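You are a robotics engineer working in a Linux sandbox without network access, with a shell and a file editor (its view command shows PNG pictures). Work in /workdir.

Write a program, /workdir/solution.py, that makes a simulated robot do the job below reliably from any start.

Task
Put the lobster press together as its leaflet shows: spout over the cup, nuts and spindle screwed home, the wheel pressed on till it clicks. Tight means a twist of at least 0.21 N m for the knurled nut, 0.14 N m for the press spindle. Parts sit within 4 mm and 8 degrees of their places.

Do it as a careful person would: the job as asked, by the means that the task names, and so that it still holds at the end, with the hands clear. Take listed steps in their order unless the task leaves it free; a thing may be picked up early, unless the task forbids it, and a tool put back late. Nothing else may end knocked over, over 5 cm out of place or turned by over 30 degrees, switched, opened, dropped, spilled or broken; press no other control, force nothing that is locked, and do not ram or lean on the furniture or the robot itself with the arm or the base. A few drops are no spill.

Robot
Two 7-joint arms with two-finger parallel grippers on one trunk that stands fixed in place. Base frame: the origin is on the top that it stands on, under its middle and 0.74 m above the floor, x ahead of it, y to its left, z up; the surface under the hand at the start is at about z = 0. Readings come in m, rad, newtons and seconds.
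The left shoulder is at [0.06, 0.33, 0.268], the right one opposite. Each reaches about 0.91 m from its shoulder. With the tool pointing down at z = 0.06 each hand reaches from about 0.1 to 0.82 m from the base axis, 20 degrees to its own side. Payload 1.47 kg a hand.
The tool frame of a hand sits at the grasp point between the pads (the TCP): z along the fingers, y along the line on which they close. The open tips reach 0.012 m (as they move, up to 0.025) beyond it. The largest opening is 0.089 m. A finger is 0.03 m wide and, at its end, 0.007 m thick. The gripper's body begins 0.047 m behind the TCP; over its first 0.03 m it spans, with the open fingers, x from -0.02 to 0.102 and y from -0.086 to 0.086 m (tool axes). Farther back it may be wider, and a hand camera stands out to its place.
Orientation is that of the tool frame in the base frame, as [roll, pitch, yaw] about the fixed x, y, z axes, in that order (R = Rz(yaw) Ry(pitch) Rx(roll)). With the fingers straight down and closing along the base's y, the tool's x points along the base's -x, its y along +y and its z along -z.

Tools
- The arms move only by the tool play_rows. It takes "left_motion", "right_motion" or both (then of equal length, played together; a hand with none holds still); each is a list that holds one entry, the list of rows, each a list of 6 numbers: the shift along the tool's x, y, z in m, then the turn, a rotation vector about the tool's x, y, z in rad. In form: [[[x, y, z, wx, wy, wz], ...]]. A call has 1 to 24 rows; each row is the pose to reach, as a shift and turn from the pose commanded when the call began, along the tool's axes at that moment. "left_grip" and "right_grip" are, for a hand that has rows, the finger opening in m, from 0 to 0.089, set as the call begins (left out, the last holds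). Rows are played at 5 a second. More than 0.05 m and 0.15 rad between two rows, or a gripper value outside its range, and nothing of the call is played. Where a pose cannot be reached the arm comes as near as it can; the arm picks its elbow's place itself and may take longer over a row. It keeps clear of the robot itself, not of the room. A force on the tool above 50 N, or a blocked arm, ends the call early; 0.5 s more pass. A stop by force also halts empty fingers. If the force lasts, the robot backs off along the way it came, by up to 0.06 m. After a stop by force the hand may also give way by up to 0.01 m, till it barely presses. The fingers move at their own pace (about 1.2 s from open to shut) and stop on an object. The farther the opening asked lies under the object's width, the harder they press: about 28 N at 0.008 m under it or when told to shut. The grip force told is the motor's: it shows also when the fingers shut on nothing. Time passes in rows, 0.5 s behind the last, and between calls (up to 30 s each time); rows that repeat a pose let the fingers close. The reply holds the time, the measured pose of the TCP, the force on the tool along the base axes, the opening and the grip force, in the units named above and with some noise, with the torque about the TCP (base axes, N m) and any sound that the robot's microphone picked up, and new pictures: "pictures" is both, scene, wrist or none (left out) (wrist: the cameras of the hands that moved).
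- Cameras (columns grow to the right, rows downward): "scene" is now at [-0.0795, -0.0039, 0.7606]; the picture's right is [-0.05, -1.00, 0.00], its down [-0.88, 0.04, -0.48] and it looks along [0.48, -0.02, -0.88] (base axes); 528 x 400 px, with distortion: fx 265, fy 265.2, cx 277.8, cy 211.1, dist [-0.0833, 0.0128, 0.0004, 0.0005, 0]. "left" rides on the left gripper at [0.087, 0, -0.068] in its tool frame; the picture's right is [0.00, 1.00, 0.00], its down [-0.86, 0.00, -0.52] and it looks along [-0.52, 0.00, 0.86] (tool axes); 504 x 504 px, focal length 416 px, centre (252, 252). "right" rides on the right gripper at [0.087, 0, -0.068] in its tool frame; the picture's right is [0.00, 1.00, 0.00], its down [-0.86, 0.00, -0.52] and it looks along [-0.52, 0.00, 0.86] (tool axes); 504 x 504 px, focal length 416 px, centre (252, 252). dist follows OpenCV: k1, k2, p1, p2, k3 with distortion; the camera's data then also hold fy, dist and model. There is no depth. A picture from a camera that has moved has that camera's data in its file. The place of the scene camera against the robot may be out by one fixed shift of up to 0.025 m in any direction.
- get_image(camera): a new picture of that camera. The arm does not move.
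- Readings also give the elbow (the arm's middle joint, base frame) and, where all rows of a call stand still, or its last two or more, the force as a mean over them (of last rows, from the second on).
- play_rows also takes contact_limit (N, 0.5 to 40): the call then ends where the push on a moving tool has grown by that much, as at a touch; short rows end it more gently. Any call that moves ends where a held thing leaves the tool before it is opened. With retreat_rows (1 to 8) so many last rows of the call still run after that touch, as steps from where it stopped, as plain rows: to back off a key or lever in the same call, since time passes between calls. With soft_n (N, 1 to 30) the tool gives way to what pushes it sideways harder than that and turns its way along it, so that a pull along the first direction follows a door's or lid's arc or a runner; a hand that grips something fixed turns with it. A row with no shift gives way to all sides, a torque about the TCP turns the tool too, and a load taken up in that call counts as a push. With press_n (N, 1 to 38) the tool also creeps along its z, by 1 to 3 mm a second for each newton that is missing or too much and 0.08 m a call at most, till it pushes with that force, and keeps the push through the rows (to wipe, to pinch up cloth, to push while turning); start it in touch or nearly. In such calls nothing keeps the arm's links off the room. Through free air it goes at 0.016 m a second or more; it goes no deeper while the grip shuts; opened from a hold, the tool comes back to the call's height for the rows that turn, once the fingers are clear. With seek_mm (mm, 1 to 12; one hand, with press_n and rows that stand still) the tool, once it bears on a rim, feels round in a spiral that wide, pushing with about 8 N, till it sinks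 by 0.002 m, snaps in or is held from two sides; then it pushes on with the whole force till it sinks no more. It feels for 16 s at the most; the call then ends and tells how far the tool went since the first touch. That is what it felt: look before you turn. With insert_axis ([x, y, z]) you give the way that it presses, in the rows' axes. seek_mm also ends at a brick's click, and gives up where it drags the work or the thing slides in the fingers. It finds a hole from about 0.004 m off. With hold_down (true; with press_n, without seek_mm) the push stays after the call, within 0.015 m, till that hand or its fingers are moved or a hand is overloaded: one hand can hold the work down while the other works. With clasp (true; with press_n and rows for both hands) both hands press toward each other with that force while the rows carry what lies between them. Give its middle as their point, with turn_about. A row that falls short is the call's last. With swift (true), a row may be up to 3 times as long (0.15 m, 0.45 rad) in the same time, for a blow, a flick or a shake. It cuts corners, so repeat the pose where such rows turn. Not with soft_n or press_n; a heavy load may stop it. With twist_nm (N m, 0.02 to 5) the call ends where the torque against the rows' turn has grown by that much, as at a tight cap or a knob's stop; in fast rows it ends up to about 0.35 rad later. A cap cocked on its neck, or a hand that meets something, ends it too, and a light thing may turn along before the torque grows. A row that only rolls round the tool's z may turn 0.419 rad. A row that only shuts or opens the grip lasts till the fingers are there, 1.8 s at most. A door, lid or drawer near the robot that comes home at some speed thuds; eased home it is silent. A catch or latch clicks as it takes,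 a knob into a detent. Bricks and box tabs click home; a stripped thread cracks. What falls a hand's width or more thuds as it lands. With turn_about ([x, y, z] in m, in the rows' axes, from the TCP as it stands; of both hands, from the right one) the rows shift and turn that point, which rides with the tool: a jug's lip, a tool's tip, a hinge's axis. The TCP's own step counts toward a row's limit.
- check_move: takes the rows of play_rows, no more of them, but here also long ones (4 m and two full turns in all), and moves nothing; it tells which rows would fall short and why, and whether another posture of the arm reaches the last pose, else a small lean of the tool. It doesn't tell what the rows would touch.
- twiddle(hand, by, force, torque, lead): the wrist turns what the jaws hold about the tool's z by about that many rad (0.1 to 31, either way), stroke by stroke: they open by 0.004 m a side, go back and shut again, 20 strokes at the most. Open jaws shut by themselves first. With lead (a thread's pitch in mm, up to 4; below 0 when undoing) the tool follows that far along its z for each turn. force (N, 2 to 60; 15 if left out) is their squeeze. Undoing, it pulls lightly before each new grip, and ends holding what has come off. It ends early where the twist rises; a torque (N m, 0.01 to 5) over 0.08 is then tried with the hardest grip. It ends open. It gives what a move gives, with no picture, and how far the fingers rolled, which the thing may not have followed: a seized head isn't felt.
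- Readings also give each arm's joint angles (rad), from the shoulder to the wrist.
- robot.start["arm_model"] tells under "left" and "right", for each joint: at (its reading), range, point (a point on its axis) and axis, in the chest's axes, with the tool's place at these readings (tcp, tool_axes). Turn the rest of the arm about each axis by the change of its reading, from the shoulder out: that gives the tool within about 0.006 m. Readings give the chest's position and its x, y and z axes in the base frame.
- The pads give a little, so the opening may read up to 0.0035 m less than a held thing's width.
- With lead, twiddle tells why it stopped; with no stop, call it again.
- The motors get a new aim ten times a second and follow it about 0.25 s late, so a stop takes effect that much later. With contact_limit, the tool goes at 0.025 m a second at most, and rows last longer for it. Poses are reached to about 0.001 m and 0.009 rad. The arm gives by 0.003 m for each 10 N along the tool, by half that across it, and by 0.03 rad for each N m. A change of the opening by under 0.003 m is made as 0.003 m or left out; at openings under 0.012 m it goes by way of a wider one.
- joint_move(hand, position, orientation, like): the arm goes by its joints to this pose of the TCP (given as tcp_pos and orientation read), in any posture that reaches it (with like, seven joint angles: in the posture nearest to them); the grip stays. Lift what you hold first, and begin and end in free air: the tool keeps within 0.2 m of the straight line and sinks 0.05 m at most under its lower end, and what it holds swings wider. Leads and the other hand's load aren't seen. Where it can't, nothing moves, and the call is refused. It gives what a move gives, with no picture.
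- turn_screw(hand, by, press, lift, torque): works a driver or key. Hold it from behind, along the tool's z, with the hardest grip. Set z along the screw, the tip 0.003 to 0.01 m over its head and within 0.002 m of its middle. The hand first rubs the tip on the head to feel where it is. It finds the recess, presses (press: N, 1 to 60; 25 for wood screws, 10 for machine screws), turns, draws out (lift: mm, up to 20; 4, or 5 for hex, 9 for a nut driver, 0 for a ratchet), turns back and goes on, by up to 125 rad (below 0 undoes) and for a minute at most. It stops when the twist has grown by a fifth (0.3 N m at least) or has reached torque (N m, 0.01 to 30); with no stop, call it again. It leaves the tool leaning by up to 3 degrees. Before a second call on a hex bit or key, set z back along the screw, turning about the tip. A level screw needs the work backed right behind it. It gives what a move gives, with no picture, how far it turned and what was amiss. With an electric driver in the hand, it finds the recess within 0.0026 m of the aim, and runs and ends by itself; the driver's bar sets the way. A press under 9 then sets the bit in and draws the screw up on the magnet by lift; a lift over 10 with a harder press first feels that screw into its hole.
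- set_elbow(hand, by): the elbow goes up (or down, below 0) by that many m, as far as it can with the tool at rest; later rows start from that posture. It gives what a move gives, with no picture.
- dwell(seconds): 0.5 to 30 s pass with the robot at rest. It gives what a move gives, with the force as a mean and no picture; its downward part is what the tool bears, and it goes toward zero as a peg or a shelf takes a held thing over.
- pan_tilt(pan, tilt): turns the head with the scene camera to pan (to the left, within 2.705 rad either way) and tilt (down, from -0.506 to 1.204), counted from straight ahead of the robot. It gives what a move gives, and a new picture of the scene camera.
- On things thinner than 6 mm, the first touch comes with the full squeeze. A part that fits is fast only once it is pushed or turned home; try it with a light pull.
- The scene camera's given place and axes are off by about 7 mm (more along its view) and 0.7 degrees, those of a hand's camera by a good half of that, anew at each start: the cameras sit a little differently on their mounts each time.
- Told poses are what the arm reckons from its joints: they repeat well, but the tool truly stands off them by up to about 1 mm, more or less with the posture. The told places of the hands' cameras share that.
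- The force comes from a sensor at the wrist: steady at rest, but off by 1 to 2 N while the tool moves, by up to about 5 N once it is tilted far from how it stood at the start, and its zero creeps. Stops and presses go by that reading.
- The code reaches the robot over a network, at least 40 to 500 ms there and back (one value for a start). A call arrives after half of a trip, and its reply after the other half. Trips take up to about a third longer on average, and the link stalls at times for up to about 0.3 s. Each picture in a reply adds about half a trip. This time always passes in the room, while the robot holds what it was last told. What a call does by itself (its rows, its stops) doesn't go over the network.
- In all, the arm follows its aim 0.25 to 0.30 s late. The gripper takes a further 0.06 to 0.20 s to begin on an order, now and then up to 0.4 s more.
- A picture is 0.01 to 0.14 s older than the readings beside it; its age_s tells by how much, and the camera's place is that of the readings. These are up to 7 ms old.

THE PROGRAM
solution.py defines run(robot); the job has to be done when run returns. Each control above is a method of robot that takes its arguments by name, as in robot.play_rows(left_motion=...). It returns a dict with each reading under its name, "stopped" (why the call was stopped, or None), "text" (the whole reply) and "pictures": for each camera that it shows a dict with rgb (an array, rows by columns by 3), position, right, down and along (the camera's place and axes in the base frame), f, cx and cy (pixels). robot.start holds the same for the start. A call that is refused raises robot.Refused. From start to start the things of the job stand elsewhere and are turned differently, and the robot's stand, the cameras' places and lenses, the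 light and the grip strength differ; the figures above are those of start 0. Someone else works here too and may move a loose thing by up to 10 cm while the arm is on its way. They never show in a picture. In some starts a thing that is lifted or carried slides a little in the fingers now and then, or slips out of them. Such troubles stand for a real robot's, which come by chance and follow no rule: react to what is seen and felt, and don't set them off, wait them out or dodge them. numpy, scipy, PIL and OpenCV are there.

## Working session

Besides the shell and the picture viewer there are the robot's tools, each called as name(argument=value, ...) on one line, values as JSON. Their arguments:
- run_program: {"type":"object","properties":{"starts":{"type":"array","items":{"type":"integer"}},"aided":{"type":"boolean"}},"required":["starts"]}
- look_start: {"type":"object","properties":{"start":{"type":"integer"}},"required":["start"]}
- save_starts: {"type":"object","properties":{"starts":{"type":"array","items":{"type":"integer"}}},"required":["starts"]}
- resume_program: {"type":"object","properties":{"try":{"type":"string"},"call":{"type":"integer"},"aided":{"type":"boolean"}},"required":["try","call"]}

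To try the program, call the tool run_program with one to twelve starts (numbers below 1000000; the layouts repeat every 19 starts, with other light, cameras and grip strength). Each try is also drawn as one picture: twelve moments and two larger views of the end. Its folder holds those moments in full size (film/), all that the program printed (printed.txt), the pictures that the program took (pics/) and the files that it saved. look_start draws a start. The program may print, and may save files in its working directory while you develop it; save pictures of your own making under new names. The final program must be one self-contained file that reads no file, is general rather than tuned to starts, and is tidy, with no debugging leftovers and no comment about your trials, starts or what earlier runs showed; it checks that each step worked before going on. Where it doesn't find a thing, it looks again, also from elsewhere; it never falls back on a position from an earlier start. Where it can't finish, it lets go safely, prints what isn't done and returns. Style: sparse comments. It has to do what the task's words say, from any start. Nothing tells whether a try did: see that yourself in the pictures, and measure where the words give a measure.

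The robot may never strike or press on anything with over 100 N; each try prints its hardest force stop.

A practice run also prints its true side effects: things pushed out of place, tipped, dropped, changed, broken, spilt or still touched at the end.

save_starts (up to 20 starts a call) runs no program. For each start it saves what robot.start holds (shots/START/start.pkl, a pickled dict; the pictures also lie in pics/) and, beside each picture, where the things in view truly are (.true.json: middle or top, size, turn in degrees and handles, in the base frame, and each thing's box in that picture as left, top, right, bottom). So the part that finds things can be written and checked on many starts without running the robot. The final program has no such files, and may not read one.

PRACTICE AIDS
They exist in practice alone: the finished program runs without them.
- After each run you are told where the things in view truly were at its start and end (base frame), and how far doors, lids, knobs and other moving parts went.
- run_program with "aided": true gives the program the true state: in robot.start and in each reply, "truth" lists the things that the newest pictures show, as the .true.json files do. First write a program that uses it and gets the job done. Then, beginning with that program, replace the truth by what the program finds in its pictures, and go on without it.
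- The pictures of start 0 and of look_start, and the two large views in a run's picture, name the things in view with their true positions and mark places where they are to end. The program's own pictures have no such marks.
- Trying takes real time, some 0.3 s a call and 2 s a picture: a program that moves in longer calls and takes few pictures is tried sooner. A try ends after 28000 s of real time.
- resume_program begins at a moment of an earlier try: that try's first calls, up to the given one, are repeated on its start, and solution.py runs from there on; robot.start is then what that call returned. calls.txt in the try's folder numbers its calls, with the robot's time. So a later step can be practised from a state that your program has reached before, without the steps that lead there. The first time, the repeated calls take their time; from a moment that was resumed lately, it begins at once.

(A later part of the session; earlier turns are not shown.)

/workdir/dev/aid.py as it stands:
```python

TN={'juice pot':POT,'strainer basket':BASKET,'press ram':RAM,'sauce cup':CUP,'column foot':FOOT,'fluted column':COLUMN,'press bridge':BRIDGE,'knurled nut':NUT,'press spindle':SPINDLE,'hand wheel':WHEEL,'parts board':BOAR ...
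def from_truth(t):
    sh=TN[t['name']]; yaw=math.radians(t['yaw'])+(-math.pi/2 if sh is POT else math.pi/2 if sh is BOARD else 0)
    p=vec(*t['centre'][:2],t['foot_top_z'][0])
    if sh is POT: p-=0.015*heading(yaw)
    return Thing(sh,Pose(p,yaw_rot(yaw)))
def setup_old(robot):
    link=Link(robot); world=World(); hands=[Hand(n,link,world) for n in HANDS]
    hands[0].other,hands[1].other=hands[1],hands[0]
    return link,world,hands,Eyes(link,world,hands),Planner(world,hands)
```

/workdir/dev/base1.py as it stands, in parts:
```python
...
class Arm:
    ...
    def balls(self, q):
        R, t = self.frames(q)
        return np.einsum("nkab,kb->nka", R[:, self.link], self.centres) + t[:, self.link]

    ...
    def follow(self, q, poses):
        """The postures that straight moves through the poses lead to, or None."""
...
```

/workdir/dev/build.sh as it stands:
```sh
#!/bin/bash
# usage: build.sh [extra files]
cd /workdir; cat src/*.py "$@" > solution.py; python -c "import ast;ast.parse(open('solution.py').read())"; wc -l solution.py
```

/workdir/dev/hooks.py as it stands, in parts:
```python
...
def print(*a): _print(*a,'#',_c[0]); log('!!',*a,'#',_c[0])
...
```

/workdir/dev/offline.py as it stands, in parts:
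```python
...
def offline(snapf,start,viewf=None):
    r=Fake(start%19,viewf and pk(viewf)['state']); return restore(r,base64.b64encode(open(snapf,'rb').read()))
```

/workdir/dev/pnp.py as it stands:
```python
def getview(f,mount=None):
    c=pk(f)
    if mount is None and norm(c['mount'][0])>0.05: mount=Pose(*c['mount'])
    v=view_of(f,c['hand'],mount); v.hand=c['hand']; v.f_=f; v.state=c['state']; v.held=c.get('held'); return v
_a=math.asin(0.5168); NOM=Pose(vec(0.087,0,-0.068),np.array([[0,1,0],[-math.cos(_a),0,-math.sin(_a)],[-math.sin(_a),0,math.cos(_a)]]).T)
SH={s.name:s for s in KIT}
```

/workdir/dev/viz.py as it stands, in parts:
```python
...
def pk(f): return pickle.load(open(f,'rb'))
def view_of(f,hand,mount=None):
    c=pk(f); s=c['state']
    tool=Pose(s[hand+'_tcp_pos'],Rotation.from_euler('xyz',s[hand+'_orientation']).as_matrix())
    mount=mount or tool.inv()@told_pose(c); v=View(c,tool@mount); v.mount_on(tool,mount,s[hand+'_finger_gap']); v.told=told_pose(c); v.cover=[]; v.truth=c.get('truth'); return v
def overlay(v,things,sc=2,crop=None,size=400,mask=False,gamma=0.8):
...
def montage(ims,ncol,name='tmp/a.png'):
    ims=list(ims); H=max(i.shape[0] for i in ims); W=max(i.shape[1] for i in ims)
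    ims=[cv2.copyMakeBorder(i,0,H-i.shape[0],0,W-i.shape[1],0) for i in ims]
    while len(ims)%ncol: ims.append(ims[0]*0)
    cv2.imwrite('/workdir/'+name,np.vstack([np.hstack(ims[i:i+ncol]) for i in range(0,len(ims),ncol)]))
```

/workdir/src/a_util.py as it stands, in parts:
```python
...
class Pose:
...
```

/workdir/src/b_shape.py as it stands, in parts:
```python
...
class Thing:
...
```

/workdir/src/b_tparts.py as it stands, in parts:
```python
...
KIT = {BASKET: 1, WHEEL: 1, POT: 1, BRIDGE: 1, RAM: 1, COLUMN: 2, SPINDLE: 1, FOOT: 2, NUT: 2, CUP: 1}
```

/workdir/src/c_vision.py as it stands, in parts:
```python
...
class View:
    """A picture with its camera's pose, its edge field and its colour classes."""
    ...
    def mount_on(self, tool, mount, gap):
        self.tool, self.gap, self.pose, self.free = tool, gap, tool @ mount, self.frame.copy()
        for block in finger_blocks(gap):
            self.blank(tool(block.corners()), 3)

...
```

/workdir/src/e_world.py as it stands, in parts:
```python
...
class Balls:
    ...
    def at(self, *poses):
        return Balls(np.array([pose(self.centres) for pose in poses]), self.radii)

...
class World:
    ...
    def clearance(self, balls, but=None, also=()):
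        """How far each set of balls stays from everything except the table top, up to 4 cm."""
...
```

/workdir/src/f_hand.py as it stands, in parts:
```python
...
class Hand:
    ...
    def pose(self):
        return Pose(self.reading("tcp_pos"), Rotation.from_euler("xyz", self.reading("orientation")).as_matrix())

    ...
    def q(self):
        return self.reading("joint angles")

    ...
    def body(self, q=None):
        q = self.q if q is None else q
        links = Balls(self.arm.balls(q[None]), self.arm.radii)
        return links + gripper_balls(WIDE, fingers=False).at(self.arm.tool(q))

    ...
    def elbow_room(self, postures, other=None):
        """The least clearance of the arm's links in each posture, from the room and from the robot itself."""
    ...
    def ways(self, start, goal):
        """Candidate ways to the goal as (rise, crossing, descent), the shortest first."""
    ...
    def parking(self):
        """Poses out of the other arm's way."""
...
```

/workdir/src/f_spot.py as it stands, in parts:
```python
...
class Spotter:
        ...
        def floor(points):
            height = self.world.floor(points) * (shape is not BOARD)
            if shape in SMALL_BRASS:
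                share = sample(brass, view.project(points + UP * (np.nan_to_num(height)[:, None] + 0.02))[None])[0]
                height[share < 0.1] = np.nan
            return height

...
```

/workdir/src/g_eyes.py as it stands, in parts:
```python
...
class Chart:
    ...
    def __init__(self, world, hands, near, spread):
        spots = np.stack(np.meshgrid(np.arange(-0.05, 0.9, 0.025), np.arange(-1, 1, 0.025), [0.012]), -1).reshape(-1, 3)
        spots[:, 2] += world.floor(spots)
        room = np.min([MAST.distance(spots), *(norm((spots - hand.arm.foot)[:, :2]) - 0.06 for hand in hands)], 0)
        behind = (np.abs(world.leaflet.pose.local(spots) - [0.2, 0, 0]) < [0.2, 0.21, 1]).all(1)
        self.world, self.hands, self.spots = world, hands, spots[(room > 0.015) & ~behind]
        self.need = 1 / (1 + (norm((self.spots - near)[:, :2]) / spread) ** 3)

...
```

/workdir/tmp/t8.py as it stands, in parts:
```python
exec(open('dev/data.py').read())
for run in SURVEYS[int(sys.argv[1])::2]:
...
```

run_program(starts=[0,3], aided=true)

```text
start 0: the program crashed; ended at 45 s after 16 calls; force stops 0; side effects: none; picture: runs/019_start0/film.png
truly, at the start (base frame, m): juice pot middle [0.39, 0.245, 0.033], turned -28.0 degrees; strainer basket middle [0.463, 0.413, 0.041], turned -158.0 degrees; press ram middle [0.278, 0.39, 0.049], turned -132.0 degrees; sauce cup middle [0.149, 0.093, 0.016], turned 6.0 degrees; column foot middle [0.392, -0.283, 0.017], turned -138.0 degrees; fluted column middle [0.415, -0.142, 0.058], turned -91.0 degrees; column foot middle [0.219, 0.099, 0.009], turned 83.0 degrees; fluted column middle [0.413, -0.202, 0.058], turned -91.0 degrees; press bridge middle [0.173, -0.17, 0.009], turned -85.0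 degrees; knurled nut middle [0.253, -0.055, 0.013], turned 127.0 degrees; knurled nut middle [0.55, -0.223, 0.013], turned 85.0 degrees; press spindle middle [0.468, -0.053, 0.029], turned -169.0 degrees; hand wheel middle [0.268, -0.368, 0.015], turned -25.0 degrees; lobster press leaflet middle [0.619, 0.095, 0.133], turned -87.0 degrees; parts board middle [0.333, -0.22, 0.019], turned -91.0 degrees
truly, at the end (base frame, m): juice pot middle [0.39, 0.245, 0.033], turned -28.0 degrees; strainer basket middle [0.463, 0.413, 0.041], turned -158.0 degrees; press ram middle [0.278, 0.39, 0.049], turned -132.0 degrees; sauce cup middle [0.149, 0.093, 0.016], turned 6.0 degrees; column foot middle [0.392, -0.283, 0.017], turned -138.0 degrees; fluted column middle [0.415, -0.142, 0.058], turned -91.0 degrees; column foot middle [0.219, 0.099, 0.009], turned 83.0 degrees; fluted column middle [0.413, -0.202, 0.058], turned -91.0 degrees; press bridge middle [0.173, -0.17, 0.009], turned -85.0 degrees; knurled nut middle [0.253, -0.055, 0.013], turned 127.0 degrees; knurled nut middle [0.55, -0.223, 0.013], turned 85.0 degrees; press spindle middle [0.468, -0.053, 0.029], turned -169.0 degrees; hand wheel middle [0.268, -0.368, 0.015], turned -25.0 degrees; lobster press leaflet middle [0.619, 0.095, 0.133], turned -87.0 degrees
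solution.py:153: RuntimeWarning: invalid value encountered in cast
  near = self.table[(rc / self.CELL + 0.5).astype(int), ((zc - self.low[1]) / self.CELL + 0.5).astype(int)]
Traceback (most recent call last):
  File "solution.py", line 1994, in run
    job.survey()
    ~~~~~~~~~~^^
  File "solution.py", line 1738, in survey
    self.eyes.search(self.world.base.pose.p, 0.5, views)
    ~~~~~~~~~~~~~~~~^^^^^^^^^^^^^^^^^^^^^^^^^^^^^^^^^^^^
  File "solution.py", line 2052, in _search2
    n0,t0=_n[0],time.process_time(); before=list(self.world.loose); _search(self,*a,**k)
                                                                    ~~~~~~~^^^^^^^^^^^^^
  File "solution.py", line 1463, in search
    spotter, chart, checked = Spotter(self.world), Chart(self.world, self.hands, near, spread), []
                                                   ~~~~~^^^^^^^^^^^^^^^^^^^^^^^^^^^^^^^^^^^^^^
  File "solution.py", line 1338, in __init__
    room = np.min([MAST.distance(spots), *(norm((spots - hand.arm.foot)[:, :2]) - 0.06 for hand in hands)], 0)
                   ~~~~~~~~~~~~~^^^^^^^
  File "solution.py", line 338, in distance
    return self.shape.distance(self.pose.local(points))
           ~~~~~~~~~~~~~~~~~~~^^^^^^^^^^^^^^^^^^^^^^^^^
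  File "solution.py", line 265, in distance
    d = np.min([s.distance(points) for s in self.solids if not s.hole], 0)
                ~~~~~~~~~~^^^^^^^^
  File "solution.py", line 153, in distance
    near = self.table[(rc / self.CELL + 0.5).astype(int), ((zc - self.low[1]) / self.CELL + 0.5).astype(int)]
           ~~~~~~~~~~^^^^^^^^^^^^^^^^^^^^^^^^^^^^^^^^^^^^^^^^^^^^^^^^^^^^^^^^^^^^^^^^^^^^^^^^^^^^^^^^^^^^^^^^
IndexError: index -9223372036854775808 is out of bounds for axis 0 with size 245

start 3: the program crashed; ended at 36 s after 15 calls; force stops 0; side effects: none; picture: runs/019_start3/film.png
truly, at the start (base frame, m): juice pot middle [0.191, 0.04, 0.033], turned 84.0 degrees; strainer basket middle [0.564, 0.328, 0.041], turned -130.0 degrees; press ram middle [0.294, 0.277, 0.049], turned -8.0 degrees; sauce cup middle [0.278, 0.19, 0.016], turned 154.0 degrees; column foot middle [0.412, 0.194, 0.009], turned 35.0 degrees; fluted column middle [0.446, -0.128, 0.058], turned -90.0 degrees; column foot middle [0.219, -0.076, 0.009], turned 97.0 degrees; fluted column middle [0.446, -0.188, 0.058], turned -90.0 degrees; press bridge middle [0.28, -0.208, 0.017], turned -90.0 degrees; knurled nut middle [0.404, -0.373, 0.013], turned -22.0 degrees; knurled nut middle [0.352, -0.25, 0.021], turned 90.0 degrees; press spindle middle [0.182, -0.207, 0.029], turned -60.0 degrees; hand wheel middle [0.485, -0.279, 0.02], turned 83.0 degrees; parts board middle [0.366, -0.208, 0.019], turned -90.0 degrees; lobster press leaflet middle [0.615, 0.027, 0.133], turned -86.0 degrees
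truly, at the end (base frame, m): juice pot middle [0.191, 0.04, 0.033], turned 84.0 degrees; strainer basket middle [0.564, 0.328, 0.041], turned -130.0 degrees; press ram middle [0.294, 0.277, 0.049], turned -8.0 degrees; sauce cup middle [0.278, 0.19, 0.016], turned 154.0 degrees; column foot middle [0.412, 0.194, 0.009], turned 35.0 degrees; fluted column middle [0.446, -0.128, 0.058], turned -90.0 degrees; column foot middle [0.219, -0.076, 0.009], turned 97.0 degrees; fluted column middle [0.446, -0.188, 0.058], turned -90.0 degrees; press bridge middle [0.28, -0.208, 0.017], turned -90.0 degrees; knurled nut middle [0.404, -0.373, 0.013], turned -22.0 degrees; knurled nut middle [0.352, -0.25, 0.021], turned 90.0 degrees; press spindle middle [0.182, -0.207, 0.029], turned -60.0 degrees; hand wheel middle [0.485, -0.279, 0.02], turned 83.0 degrees; lobster press leaflet middle [0.615, 0.027, 0.133], turned -86.0 degrees; parts board middle [0.366, -0.208, 0.019], turned -90.0 degrees
solution.py:153: RuntimeWarning: invalid value encountered in cast
  near = self.table[(rc / self.CELL + 0.5).astype(int), ((zc - self.low[1]) / self.CELL + 0.5).astype(int)]
Traceback (most recent call last):
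  File "solution.py", line 1994, in run
    job.survey()
    ~~~~~~~~~~^^
  File "solution.py", line 1738, in survey
    self.eyes.search(self.world.base.pose.p, 0.5, views)
    ~~~~~~~~~~~~~~~~^^^^^^^^^^^^^^^^^^^^^^^^^^^^^^^^^^^^
  File "solution.py", line 2052, in _search2
    n0,t0=_n[0],time.process_time(); before=list(self.world.loose); _search(self,*a,**k)
                                                                    ~~~~~~~^^^^^^^^^^^^^
  File "solution.py", line 1463, in search
    spotter, chart, checked = Spotter(self.world), Chart(self.world, self.hands, near, spread), []
                                                   ~~~~~^^^^^^^^^^^^^^^^^^^^^^^^^^^^^^^^^^^^^^
  File "solution.py", line 1338, in __init__
    room = np.min([MAST.distance(spots), *(norm((spots - hand.arm.foot)[:, :2]) - 0.06 for hand in hands)], 0)
                   ~~~~~~~~~~~~~^^^^^^^
  File "solution.py", line 338, in distance
    return self.shape.distance(self.pose.local(points))
           ~~~~~~~~~~~~~~~~~~~^^^^^^^^^^^^^^^^^^^^^^^^^
  File "solution.py", line 265, in distance
    d = np.min([s.distance(points) for s in self.solids if not s.hole], 0)
                ~~~~~~~~~~^^^^^^^^
  File "solution.py", line 153, in distance
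    near = self.table[(rc / self.CELL + 0.5).astype(int), ((zc - self.low[1]) / self.CELL + 0.5).astype(int)]
           ~~~~~~~~~~^^^^^^^^^^^^^^^^^^^^^^^^^^^^^^^^^^^^^^^^^^^^^^^^^^^^^^^^^^^^^^^^^^^^^^^^^^^^^^^^^^^^^^^^
IndexError: index -9223372036854775808 is out of bounds for axis 0 with size 245
```

```bash
cd /workdir; python - <<'E'
import re
s=open('src/g_eyes.py').read()
s=s.replace("""        spots[:, 2] += world.floor(spots)
""","""        spots[:, 2] += world.floor(spots)
        spots = spots[~np.isnan(spots[:, 2])]
""")
open('src/g_eyes.py','w').write(s)
E
dev/build.sh dev/hooks.py
```

```text
2055 solution.py
```

run_program(starts=[0], aided=true)

```text
start 0: the program ran to its end; ended at 622 s after 266 calls; force stops 0; side effects: press nut is still touched; picture: runs/020_start0/film.png
truly, at the start (base frame, m): juice pot middle [0.39, 0.245, 0.033], turned -28.0 degrees; strainer basket middle [0.463, 0.413, 0.041], turned -158.0 degrees; press ram middle [0.278, 0.39, 0.049], turned -132.0 degrees; sauce cup middle [0.149, 0.093, 0.016], turned 6.0 degrees; column foot middle [0.392, -0.283, 0.017], turned -138.0 degrees; fluted column middle [0.415, -0.142, 0.058], turned -91.0 degrees; column foot middle [0.219, 0.099, 0.009], turned 83.0 degrees; fluted column middle [0.413, -0.202, 0.058], turned -91.0 degrees; press bridge middle [0.173, -0.17, 0.009], turned -85.0 degrees; knurled nut middle [0.253, -0.055, 0.013], turned 127.0 degrees; knurled nut middle [0.55, -0.223, 0.013], turned 85.0 degrees; press spindle middle [0.468, -0.053, 0.029], turned -169.0 degrees; hand wheel middle [0.268, -0.368, 0.015], turned -25.0 degrees; lobster press leaflet middle [0.619, 0.095, 0.133], turned -87.0 degrees; parts board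 middle [0.333, -0.22, 0.019], turned -91.0 degrees
truly, at the end (base frame, m): juice pot middle [0.372, 0.054, 0.053], turned -89.0 degrees; strainer basket middle [0.386, 0.054, 0.065], turned -148.0 degrees; press ram middle [0.386, 0.054, 0.077], turned -132.0 degrees; sauce cup middle [0.303, 0.054, 0.036], turned -34.0 degrees; column foot middle [0.387, -0.026, 0.029], turned 111.0 degrees; fluted column middle [0.386, -0.026, 0.088], turned -42.0 degrees; column foot middle [0.386, 0.134, 0.029], turned -28.0 degrees; fluted column middle [0.386, 0.133, 0.088], turned -78.0 degrees; press bridge middle [0.386, 0.054, 0.147], turned -90.0 degrees; knurled nut middle [0.253, -0.055, 0.013], turned 127.0 degrees; knurled nut middle [0.476, -0.371, 0.394], turned 89.0 degrees; press spindle middle [0.468, -0.053, 0.029], turned -169.0 degrees; hand wheel middle [0.268, -0.368, 0.015], turned -25.0 degrees
The column: has slid too far in the fingers. # 152
The bridge: no clear way for the arm. # 212
The nut: is no longer where it was. # 240
The nut: has slid too far in the fingers. # 254
The nut: can't be put down. # 255
The nut: can't be put down. # 256
The nut: can't be put down. # 257
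The nut: can't be put down. # 258
The nut: can't be put down. # 259
The nut: can't be put down. # 260
The nut: can't be put down. # 261
The nut: can't be put down. # 262
The nut: can't be put down. # 263
The nut: can't be put down. # 264
Giving up: the nut could not be put in place. # 264
Not done: nut, nut, spindle, wheel. # 266
```

```bash
cd /workdir; cat runs/020_start0/log.txt | cut -c1-260
```

```text
  search views 7 8 cpu 32.584 t 82.6 [('pot', [390.1, 246.3, 33.6], 0.001, 0.608), ('column', [414.6, -140.7, 58.5], 0.0, 0.762), ('foot', [219.2, 98.8, 8.9], 0.0, 0.8), ('nut', [550.8, -221.8, 12.3], 0.0, 0.908), ('nut', [253.2, -55.2, 11.8], 0.0, 0.746), ('s
== cup right cost 0.597 lean 0.0 True # 20
   confirm [-1.2, -0.1, -0.9] 0.763 0.0 1.0 9
   confirm [-0.1558, 0.0147, -0.7141] 0.697 0.001 1.0 10
    gripped # 29 t 111.5 [0.1, -0.2, 0.7] [1.0, 3.0, -0.0] F [-0.1, -0.3, 0.2] gap 42.2 []
   inhand [0.075, 0.0434, -0.1177] [-0.3, -3.8, 0.0] 0.731 41.404 11
   inhand [-0.1414, 0.0435, -0.0002] [-2.1, -12.1, 0.2] 0.763 46.543 11
    entered # 35 t 124.1 [-0.1, 0.3, -1.0] [2.0, 1.0, 0.0] F [-0.4, -0.7, 0.8] gap 42.2 ['stopped in row 7']
   inspect [-0.1349, 0.5786, -0.3859] 0.002 0.801 0.986 12
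== pot left cost 0.372 lean 0.0 True # 38
   confirm [-0.0, 0.8, -1.2] 0.699 0.001 1.0 13
   confirm [0.3953, 0.0106, 0.1973] 0.642 0.002 0.884 14
    gripped # 47 t 150.3 [0.3, -0.0, 0.1] [-2.0, -2.0, -2.0] F [0.2, -0.6, 0.1] gap 5.6 []
   inhand [0.5095, -0.6946, 0.505] [4.2, 2.1, -0.2] 0.775 40.934 15
   inhand [0.5768, -0.7769, 0.4619] [6.3, 2.2, -0.3] 0.801 44.366 15
    entered # 56 t 167.9 [-0.1, -0.2, -0.4] [1.0, 0.0, 2.0] F [-0.3, 0.0, -1.8] gap 5.6 ['stopped in row 7']
   inspect [0.7031, -0.0494, -0.2409] 0.02 0.762 0.891 16
== basket left cost 0.407 lean 0.0 True # 59
   confirm [-0.3883, -0.6078, 0.0893] 0.841 0.001 1.0 17
   confirm [0.1408, -0.2755, 0.0735] 0.808 0.002 1.0 18
    gripped # 66 t 187.6 [0.2, 0.2, -0.0] [-2.0, 1.0, 3.0] F [-0.3, 0.0, 0.6] gap 80.7 []
   inhand [-0.1554, -0.0699, 0.0867] [0.8, 1.1, -0.0] 0.834 88.441 19
   inhand [-0.1465, -0.0748, 0.0825] [1.1, 1.4, -0.1] 0.836 88.836 19
    entered # 73 t 202.4 [0.3, 0.0, 51.5] [1.0, -1.0, -1.0] F [-0.1, -0.3, -1.4] gap 80.7 []
    slid # 75 t 207.2 [0.1, -0.9, -0.5] [1.0, 0.0, -3.0] F [-0.1, -0.3, -0.7] gap 80.7 ['stopped in row 5']
   inspect [-0.1009, -0.1508, -0.3794] 0.003 0.767 0.844 20
== ram left cost 1.205 lean 0.0 True # 78
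   confirm [0.5, -1.0, 1.3] 0.795 0.001 1.0 21
   confirm [0.1416, -0.2708, 0.1994] 0.775 0.001 1.0 22
    gripped # 85 t 225.2 [0.3, -0.2, 0.5] [-4.0, 1.0, 1.0] F [0.2, -0.2, 0.5] gap 27.8 []
   inhand [0.5995, -0.1109, -0.4156] [-0.3, -1.1, 0.0] 0.839 80.623 23
   inhand [0.711, -0.128, -0.5743] [-0.8, -2.8, 0.1] 0.846 81.919 23
    entered # 94 t 242.3 [0.5, -0.6, 67.9] [2.0, -2.0, 1.0] F [-0.1, -0.4, -1.1] gap 27.8 []
    slid # 96 t 247.6 [-0.2, -0.5, 0.9] [2.0, -1.0, 0.0] F [-0.2, -0.3, -1.4] gap 27.8 ['stopped in row 5']
   inspect [0.0854, -0.3676, 0.1571] 0.003 0.733 0.64 24
== foot left cost 3.319 lean 0.6 True # 99
   confirm [-0.1302, -0.2867, 0.6038] 0.864 0.0 1.0 25
   confirm [0.2292, 0.6111, -0.7326] 0.807 0.001 1.0 26
    gripped # 106 t 269.4 [-0.2, -0.2, 0.3] [-2.0, -0.0, 2.0] F [0.0, -0.6, 0.7] gap 31.4 []
   inhand [0.0814, 0.0595, -0.1617] [0.2966, -0.1945, -0.2213] 0.752 43.909 27
   inhand [0.0715, 0.069, -0.1635] [1.4, -1.2, -1.0] 0.754 44.011 27
    entered # 113 t 283.5 [-0.5, -0.1, 138.5] [-3.0, -0.0, 1.0] F [-0.1, -0.3, -0.6] gap 31.4 []
    slid # 116 t 292.6 [-0.5, 0.0, -1.0] [-5.0, -1.0, 1.0] F [-0.3, -0.1, 0.4] gap 31.4 ['stopped in row 5']
   inspect [-0.8317, 0.2947, -0.3548] 0.003 0.807 0.939 28
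== foot right cost 3.881 lean 0.6 True # 119
   confirm [0.1497, -0.4472, 0.5627] 0.804 0.0 1.0 29
   confirm [-0.6623, 0.3659, -0.801] 0.718 0.001 1.0 30
    gripped # 126 t 320.2 [-0.3, -0.6, 0.7] [3.0, -3.0, 1.0] F [0.1, -0.2, 0.3] gap 31.4 []
   inhand [-0.0739, 0.08, -0.1838] [0.0079, -0.2777, -0.0204] 0.746 43.905 31
   inhand [-0.1376, 0.0902, -0.1246] [0.0, -1.4, -0.1] 0.747 44.285 31
    entered # 134 t 335.6 [0.8, -0.6, 138.6] [1.0, 1.0, -0.0] F [-0.4, -0.3, -0.8] gap 31.4 []
    slid # 137 t 344.4 [0.7, -0.2, -0.2] [3.0, 0.0, -0.0] F [-1.5, -0.6, 0.5] gap 31.4 ['stopped in row 5']
   inspect [0.034, -0.9047, 0.1175] 0.004 0.767 0.939 32
== column right cost 0.343 lean 0.0 True # 140
   confirm [-0.4, -1.1, -0.6] 0.738 0.0 1.0 33
   confirm [-0.1051, 0.0008, 0.1309] 0.777 0.001 1.0 34
    gripped # 147 t 367.8 [0.2, -0.5, -0.1] [2.0, -7.0, -6.0] F [-0.3, -0.7, 0.2] gap 21.8 []
   inhand [0.3158, 0.4954, 0.1956] [-3.0, -0.7, 0.0] 0.842 56.909 35
   inhand [0.3837, 0.5262, 0.0894] [-4.0, -2.2, -0.0] 0.848 57.794 35
!! The column: has slid too far in the fingers. # 152
   inhand [-0.022, -0.0126, 0.0468] [0.1252, -0.5531, 0.004] 0.912 66.899 36
   inhand [0.0146, -0.0131, -0.0214] [0.2, -1.6, 0.0] 0.913 67.031 36
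== column right cost 0.178 lean 0.0 True # 162
   confirm [-0.5275, -0.2302, 0.2439] 0.766 0.0 1.0 37
   confirm [-0.3344, -0.0273, -0.7828] 0.754 0.002 1.0 38
    gripped # 169 t 421.1 [0.4, -0.7, 0.1] [-2.0, -1.0, 7.0] F [-0.3, -0.9, 0.4] gap 21.5 []
   inhand [0.4567, -0.0435, -0.4783] [2.2, -0.1, 0.0] 0.851 57.361 39
   inhand [0.5989, -0.0482, -0.6533] [3.3, -1.6, -0.0] 0.856 58.097 39
    entered # 178 t 438.6 [0.3, 0.4, 119.0] [3.0, 6.0, -7.0] F [-0.3, -0.7, -2.0] gap 21.5 []
    slid # 179 t 443.8 [0.3, 0.3, 24.4] [7.0, 7.0, -7.0] F [-0.3, -0.6, -1.6] gap 21.5 ['stopped in row 2']
    slid # 182 t 447.8 [0.3, 0.4, 22.2] [9.0, 8.0, -5.0] F [-0.5, -1.0, -1.4] gap 21.5 ['stopped in row 4']
    slid # 185 t 451.8 [0.3, 0.2, 20.2] [8.0, 9.0, -4.0] F [-0.5, -0.7, -1.3] gap 21.5 ['stopped in row 3']
    slid # 188 t 455.8 [0.7, 0.4, 18.5] [1.0, 1.0, -6.0] F [-0.6, -1.2, -1.2] gap 21.5 ['stopped in row 4']
   inspect [0.0232, -0.0311, -0.0097] 0.002 0.801 0.914 40
== column right cost 0.167 lean 0.0 True # 193
   confirm [0.2432, -0.2763, -0.1622] 0.807 0.001 1.0 41
   confirm [-0.0513, -0.0526, 0.2522] 0.837 0.001 1.0 42
    gripped # 200 t 479.1 [-0.6, 0.4, -0.0] [-4.0, 2.0, 3.0] F [-0.1, -0.5, 0.3] gap 21.5 []
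   inhand [0.1503, -0.492, 0.111] [3.5, -0.9, -0.0] 0.833 55.398 43
   inhand [0.0815, -0.526, 0.1497] [4.8, -1.5, 0.3] 0.843 57.294 43
    entered # 206 t 490.9 [0.3, 0.2, 120.4] [-1.0, -0.0, 5.0] F [-0.2, -0.6, -1.9] gap 21.5 []
    slid # 208 t 498.4 [0.2, -0.2, 0.3] [-1.0, -0.0, 3.0] F [-0.3, -0.8, -1.9] gap 21.5 ['stopped in row 5']
   inspect [0.2347, -0.0616, 0.2462] 0.003 0.823 0.919 44
== bridge left cost 1.473 lean 0.0 True # 211
!! The bridge: no clear way for the arm. # 212
== bridge left cost 1.481 lean 0.35 True # 212
   confirm [-0.5422, 0.7484, -0.0071] 0.889 0.0 0.654 45
   confirm [0.0644, -0.5221, -0.7104] 0.849 0.001 0.721 46
    gripped # 221 t 534.9 [-0.4, 0.4, -0.2] [-3.0, 5.0, -5.0] F [-0.1, -0.7, 1.3] gap 30.0 []
   inhand [-0.8712, 0.1419, 0.2944] [1.3, 0.3, 2.8] 0.677 34.426 47
   inhand [-0.881, 0.0739, 0.2956] [3.7, 0.2, 2.9] 0.684 35.482 47
    entered # 229 t 549.2 [-0.1, 0.0, 20.3] [3.0, 6.0, 1.0] F [-0.1, -0.5, -2.2] gap 30.0 []
    slid # 231 t 553.0 [0.1, 0.0, -0.9] [-4.0, 5.0, -0.0] F [-0.1, -0.4, -1.7] gap 30.0 ['stopped in row 5']
   inspect [0.2, 1.3, 0.8] 0.001 0.889 0.664 48
== nut right cost 0.348 lean 0.0 True # 234
   confirm [-0.2201, -0.8402, -0.091] 0.803 0.0 1.0 49
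   confirm [-0.0001, -0.0069, 0.0321] 0.4 0.0 1.0 50
!! The nut: is no longer where it was. # 240
  search views 51 52 cpu 1.842 t 578.8 [('nut', [491.7, -241.2, 12.4], 0.0, 0.849)] missing []
== nut right cost 0.038 lean 0.0 True # 244
   confirm [-0.2416, 0.0861, -0.1167] 0.827 0.0 1.0 53
   confirm [0.298, 0.0141, -0.2917] 0.722 0.0 1.0 54
    gripped # 251 t 592.7 [0.3, -0.0, 0.3] [-0.0, 1.0, 6.0] F [-0.2, -0.7, 0.2] gap 28.9 []
   inhand [-0.1426, 0.0082, -0.2485] [0.0822, -0.049, -0.0146] 0.575 9.47 55
   inhand [3.5, 0.0, -0.1] [0.8, -654.6, 0.2] 0.658 12.745 55
!! The nut: has slid too far in the fingers. # 254
!! The nut: can't be put down. # 255
!! The nut: can't be put down. # 256
!! The nut: can't be put down. # 257
!! The nut: can't be put down. # 258
!! The nut: can't be put down. # 259
!! The nut: can't be put down. # 260
!! The nut: can't be put down. # 261
  call 262 right hand out of reach, approached as far as the arm can: row 3 (row 3: the arm is stretched; short by 0.009 m and 0.0 rad)
!! The nut: can't be put down. # 262
  call 263 right hand out of reach, approached as far as the arm can: row 1 (row 1: the arm is stretched; short by 0.004 m and 0.0 rad)
!! The nut: can't be put down. # 263
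  call 264 right hand out of reach, approached as far as the arm can: row 1 (row 1: the arm is stretched; short by 0.004 m and 0.0 rad)
!! The nut: can't be put down. # 264
!! Giving up: the nut could not be put in place. # 264
  call 265 right hand out of reach, approached as far as the arm can: row 1 (row 1: the arm is stretched; short by 0.004 m and 0.0 rad)
!! Not done: nut, nut, spindle, wheel. # 266
```

View /workdir/runs/020_start0/film.png

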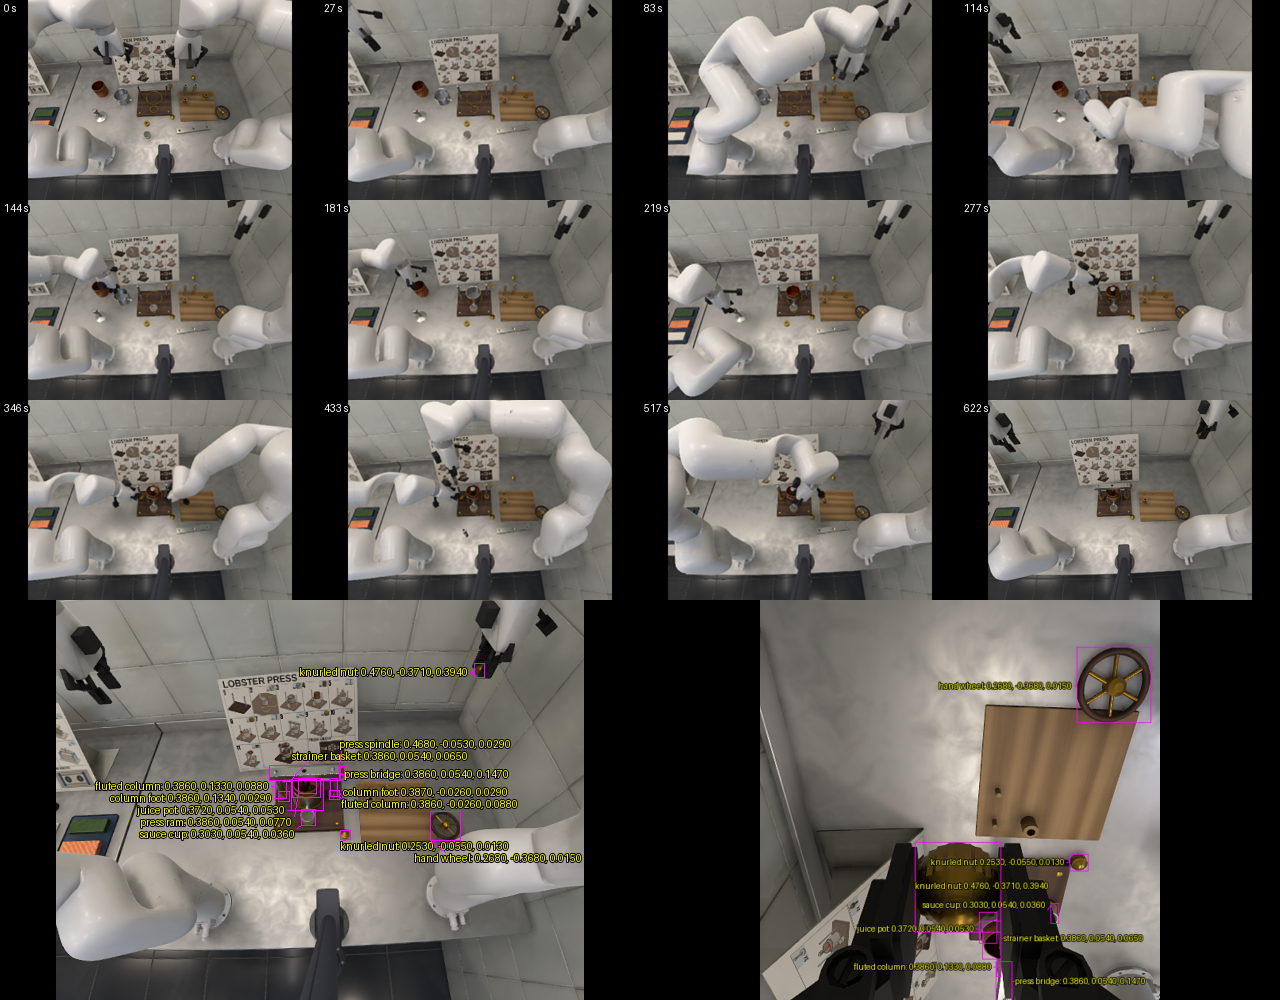

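```bash
cd /workdir; cat dev/all.py dev/offline.py; cat > tmp/v.py <<'E'
# usage: v.py run n1 n2 ... : shows views with the held part (as planned) overlaid
exec(open('dev/data.py').read())
S={s.name:s for s in KIT}
def getview(run,n):
    c=pk(f'runs/{run}/v{n:03d}.pkl'); s=c['state']; hand=c['hand']
    tool=Pose(s[hand+'_tcp_pos'],Rotation.from_euler('xyz',s[hand+'_orientation']).as_matrix()); mount=Pose(*c['mount'])
    v=View(c,tool@mount); v.mount_on(tool,mount,s[hand+'_finger_gap']); v.n=n; v.truth=c.get('truth'); v.state=s; v.hand=hand
    v.held=c.get('held') and Thing(S[c['held'][0]],tool@Pose(*c['held'][1:])); v.cover=[]
    return v
if __name__=='__main__' and len(sys.argv)>2:
    ims=[]
    for n in sys.argv[2:]:
        v=getview(sys.argv[1],int(n)); im=overlay(v,[v.held] if v.held else [],sc=1.0); cv2.putText(im,n,(3,14),0,0.5,(0,255,255),1); ims.append(im)
    montage(ims,min(3,len(ims)))
E
python tmp/v.py 020_start0 55 54 27 35 47 50
```

```text
exec(open('/workdir/dev/viz.py').read())
for _f in sorted(glob.glob('/workdir/src/*.py')): exec(compile(open(_f).read(),_f,'exec'),globals())
TN={'juice pot':'pot','strainer basket':'basket','press ram':'ram','sauce cup':'cup','column foot':'foot','fluted column':'column','press bridge':'bridge','knurled nut':'nut','press spindle':'spindle','hand wheel':'wheel','lobster press leaflet':'leaflet','parts board':'board'}
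def truth_of(i):
    seen={}
    for c in ['scene','left','right']:
        for t in json.load(open(f'/workdir/shots/{i}/pics/000_{c}.true.json'))['things']: seen[(t['name'],tuple(t['centre']))]=t
    return list(seen.values())
import base64
exec(open('/workdir/dev/hooks.py').read().replace("open('log.txt','a',buffering=1)","sys.stdout").replace("def print(*a)","def _noprint(*a)"))
class Fake:
    class Refused(Exception): pass
    def __init__(s,start,state=None):
        s.start=pk(f'/workdir/shots/{start}/start.pkl'); s.pics=s.start['pictures']
        if state: s.start.update(state)
    def get_image(s,camera): return {'pictures':s.pics}
def offline(snapf,start,viewf=None):
    r=Fake(start%19,viewf and pk(viewf)['state']); return restore(r,base64.b64encode(open(snapf,'rb').read()))
```

View /workdir/tmp/a.png

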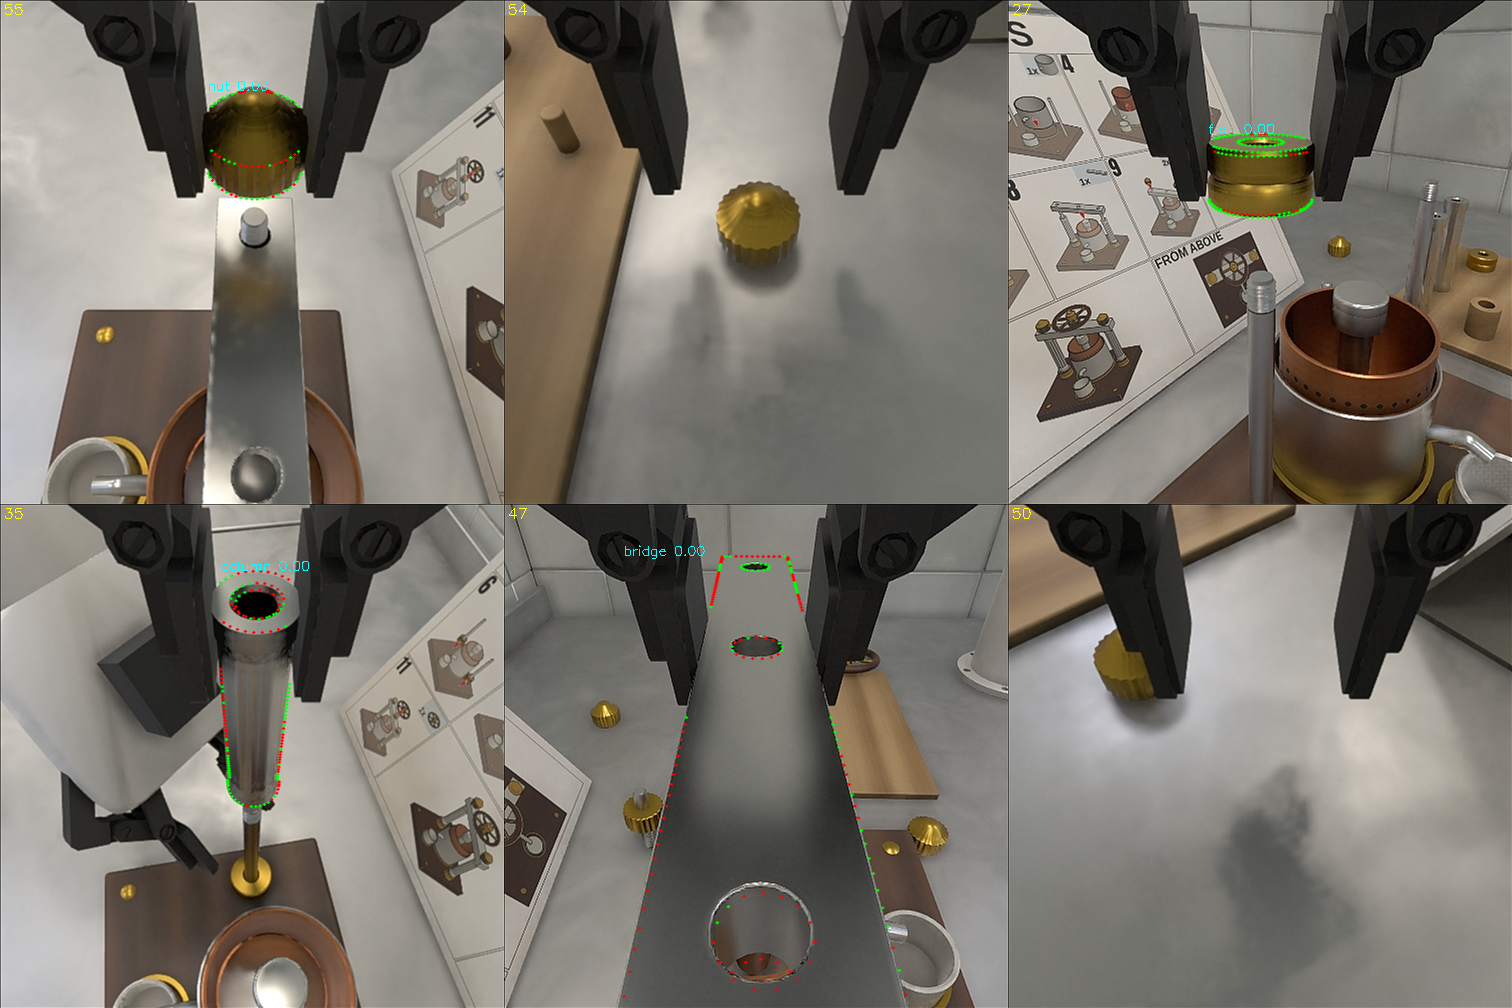

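```bash
cd /workdir; cat > tmp/t9.py <<'E'
exec(open('dev/data.py').read())
job,more=offline('runs/020_start0/s119.pkl',0,'runs/020_start0/v028.pkl')
h=job.hands[0]; print(h.pose.p,h.pose.axis,h.q,h.elbow_room(h.q[None]))
start,outline,other=h.pose,h.outline(),h.other.body()
for goal in list(h.parking())[:4]:
    ends=outline.at(start,goal); end_room=h.world.clearance(ends,also=[other]).min(); print('goal',goal.p,end_room)
    for rise,crossing,descent in list(h.ways(start,goal))[::2]:
        rows=rise+crossing+descent; balls=outline.at(*rows); across=slice(len(rise),len(rise)+len(crossing))
        room=h.world.clearance(balls,also=[other]); p=h.arm.follow(h.q,rows)
        print(len(rows),balls.centres[across,:,2].min().round(3),room[across].min().round(3),room.min().round(3),None if p is None else h.elbow_room(p).min().round(3))
E
python tmp/t9.py
```

```text
[0.3665 0.1567 0.1206] [ 0.36432612 -0.43354572 -0.82419936] [ 1.361 -0.86  -1.363  2.908 -1.515  0.356 -2.658] [0.04]
goal [0.45439595 0.47412822 0.41      ] 0.015507697959737814
25 0.101 0.006 0.006 0.04
25 0.101 0.001 0.001 0.04
36 0.386 0.04 0.016 0.0
36 0.386 0.04 0.016 0.0
41 0.446 0.04 0.016 -0.003
41 0.446 0.04 0.016 -0.003
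45 0.516 0.04 0.016 -0.003
45 0.516 0.04 0.016 -0.003
51 0.606 0.04 0.016 None
51 0.606 0.04 0.016 None
goal [0.45439595 0.47412822 0.41      ] 0.015507697959737814
15 0.105 0.012 0.012 None
21 0.102 0.004 0.004 None
23 0.386 0.04 0.016 None
25 0.386 0.04 0.016 None
28 0.446 0.04 0.016 None
30 0.446 0.04 0.016 None
32 0.516 0.04 0.016 None
34 0.516 0.04 0.016 None
38 0.606 0.04 0.016 None
40 0.606 0.04 0.016 None
goal [0.45439595 0.47412822 0.41      ] 0.015507697959737814
29 0.101 0.014 0.014 None
29 0.101 0.008 0.008 None
40 0.386 0.04 0.016 None
40 0.386 0.04 0.016 None
45 0.446 0.04 0.016 None
45 0.446 0.04 0.016 None
49 0.516 0.04 0.016 None
49 0.516 0.04 0.016 None
55 0.606 0.04 0.016 None
55 0.606 0.04 0.016 None
goal [0.45439595 0.47412822 0.41      ] 0.015507697959737814
18 0.103 0.013 0.013 None
21 0.102 0.006 0.006 None
29 0.386 0.04 0.016 None
29 0.386 0.04 0.016 None
34 0.446 0.04 0.016 None
34 0.446 0.04 0.016 None
38 0.516 0.04 0.016 None
38 0.516 0.04 0.016 None
44 0.606 0.04 0.016 None
44 0.606 0.04 0.016 None
```

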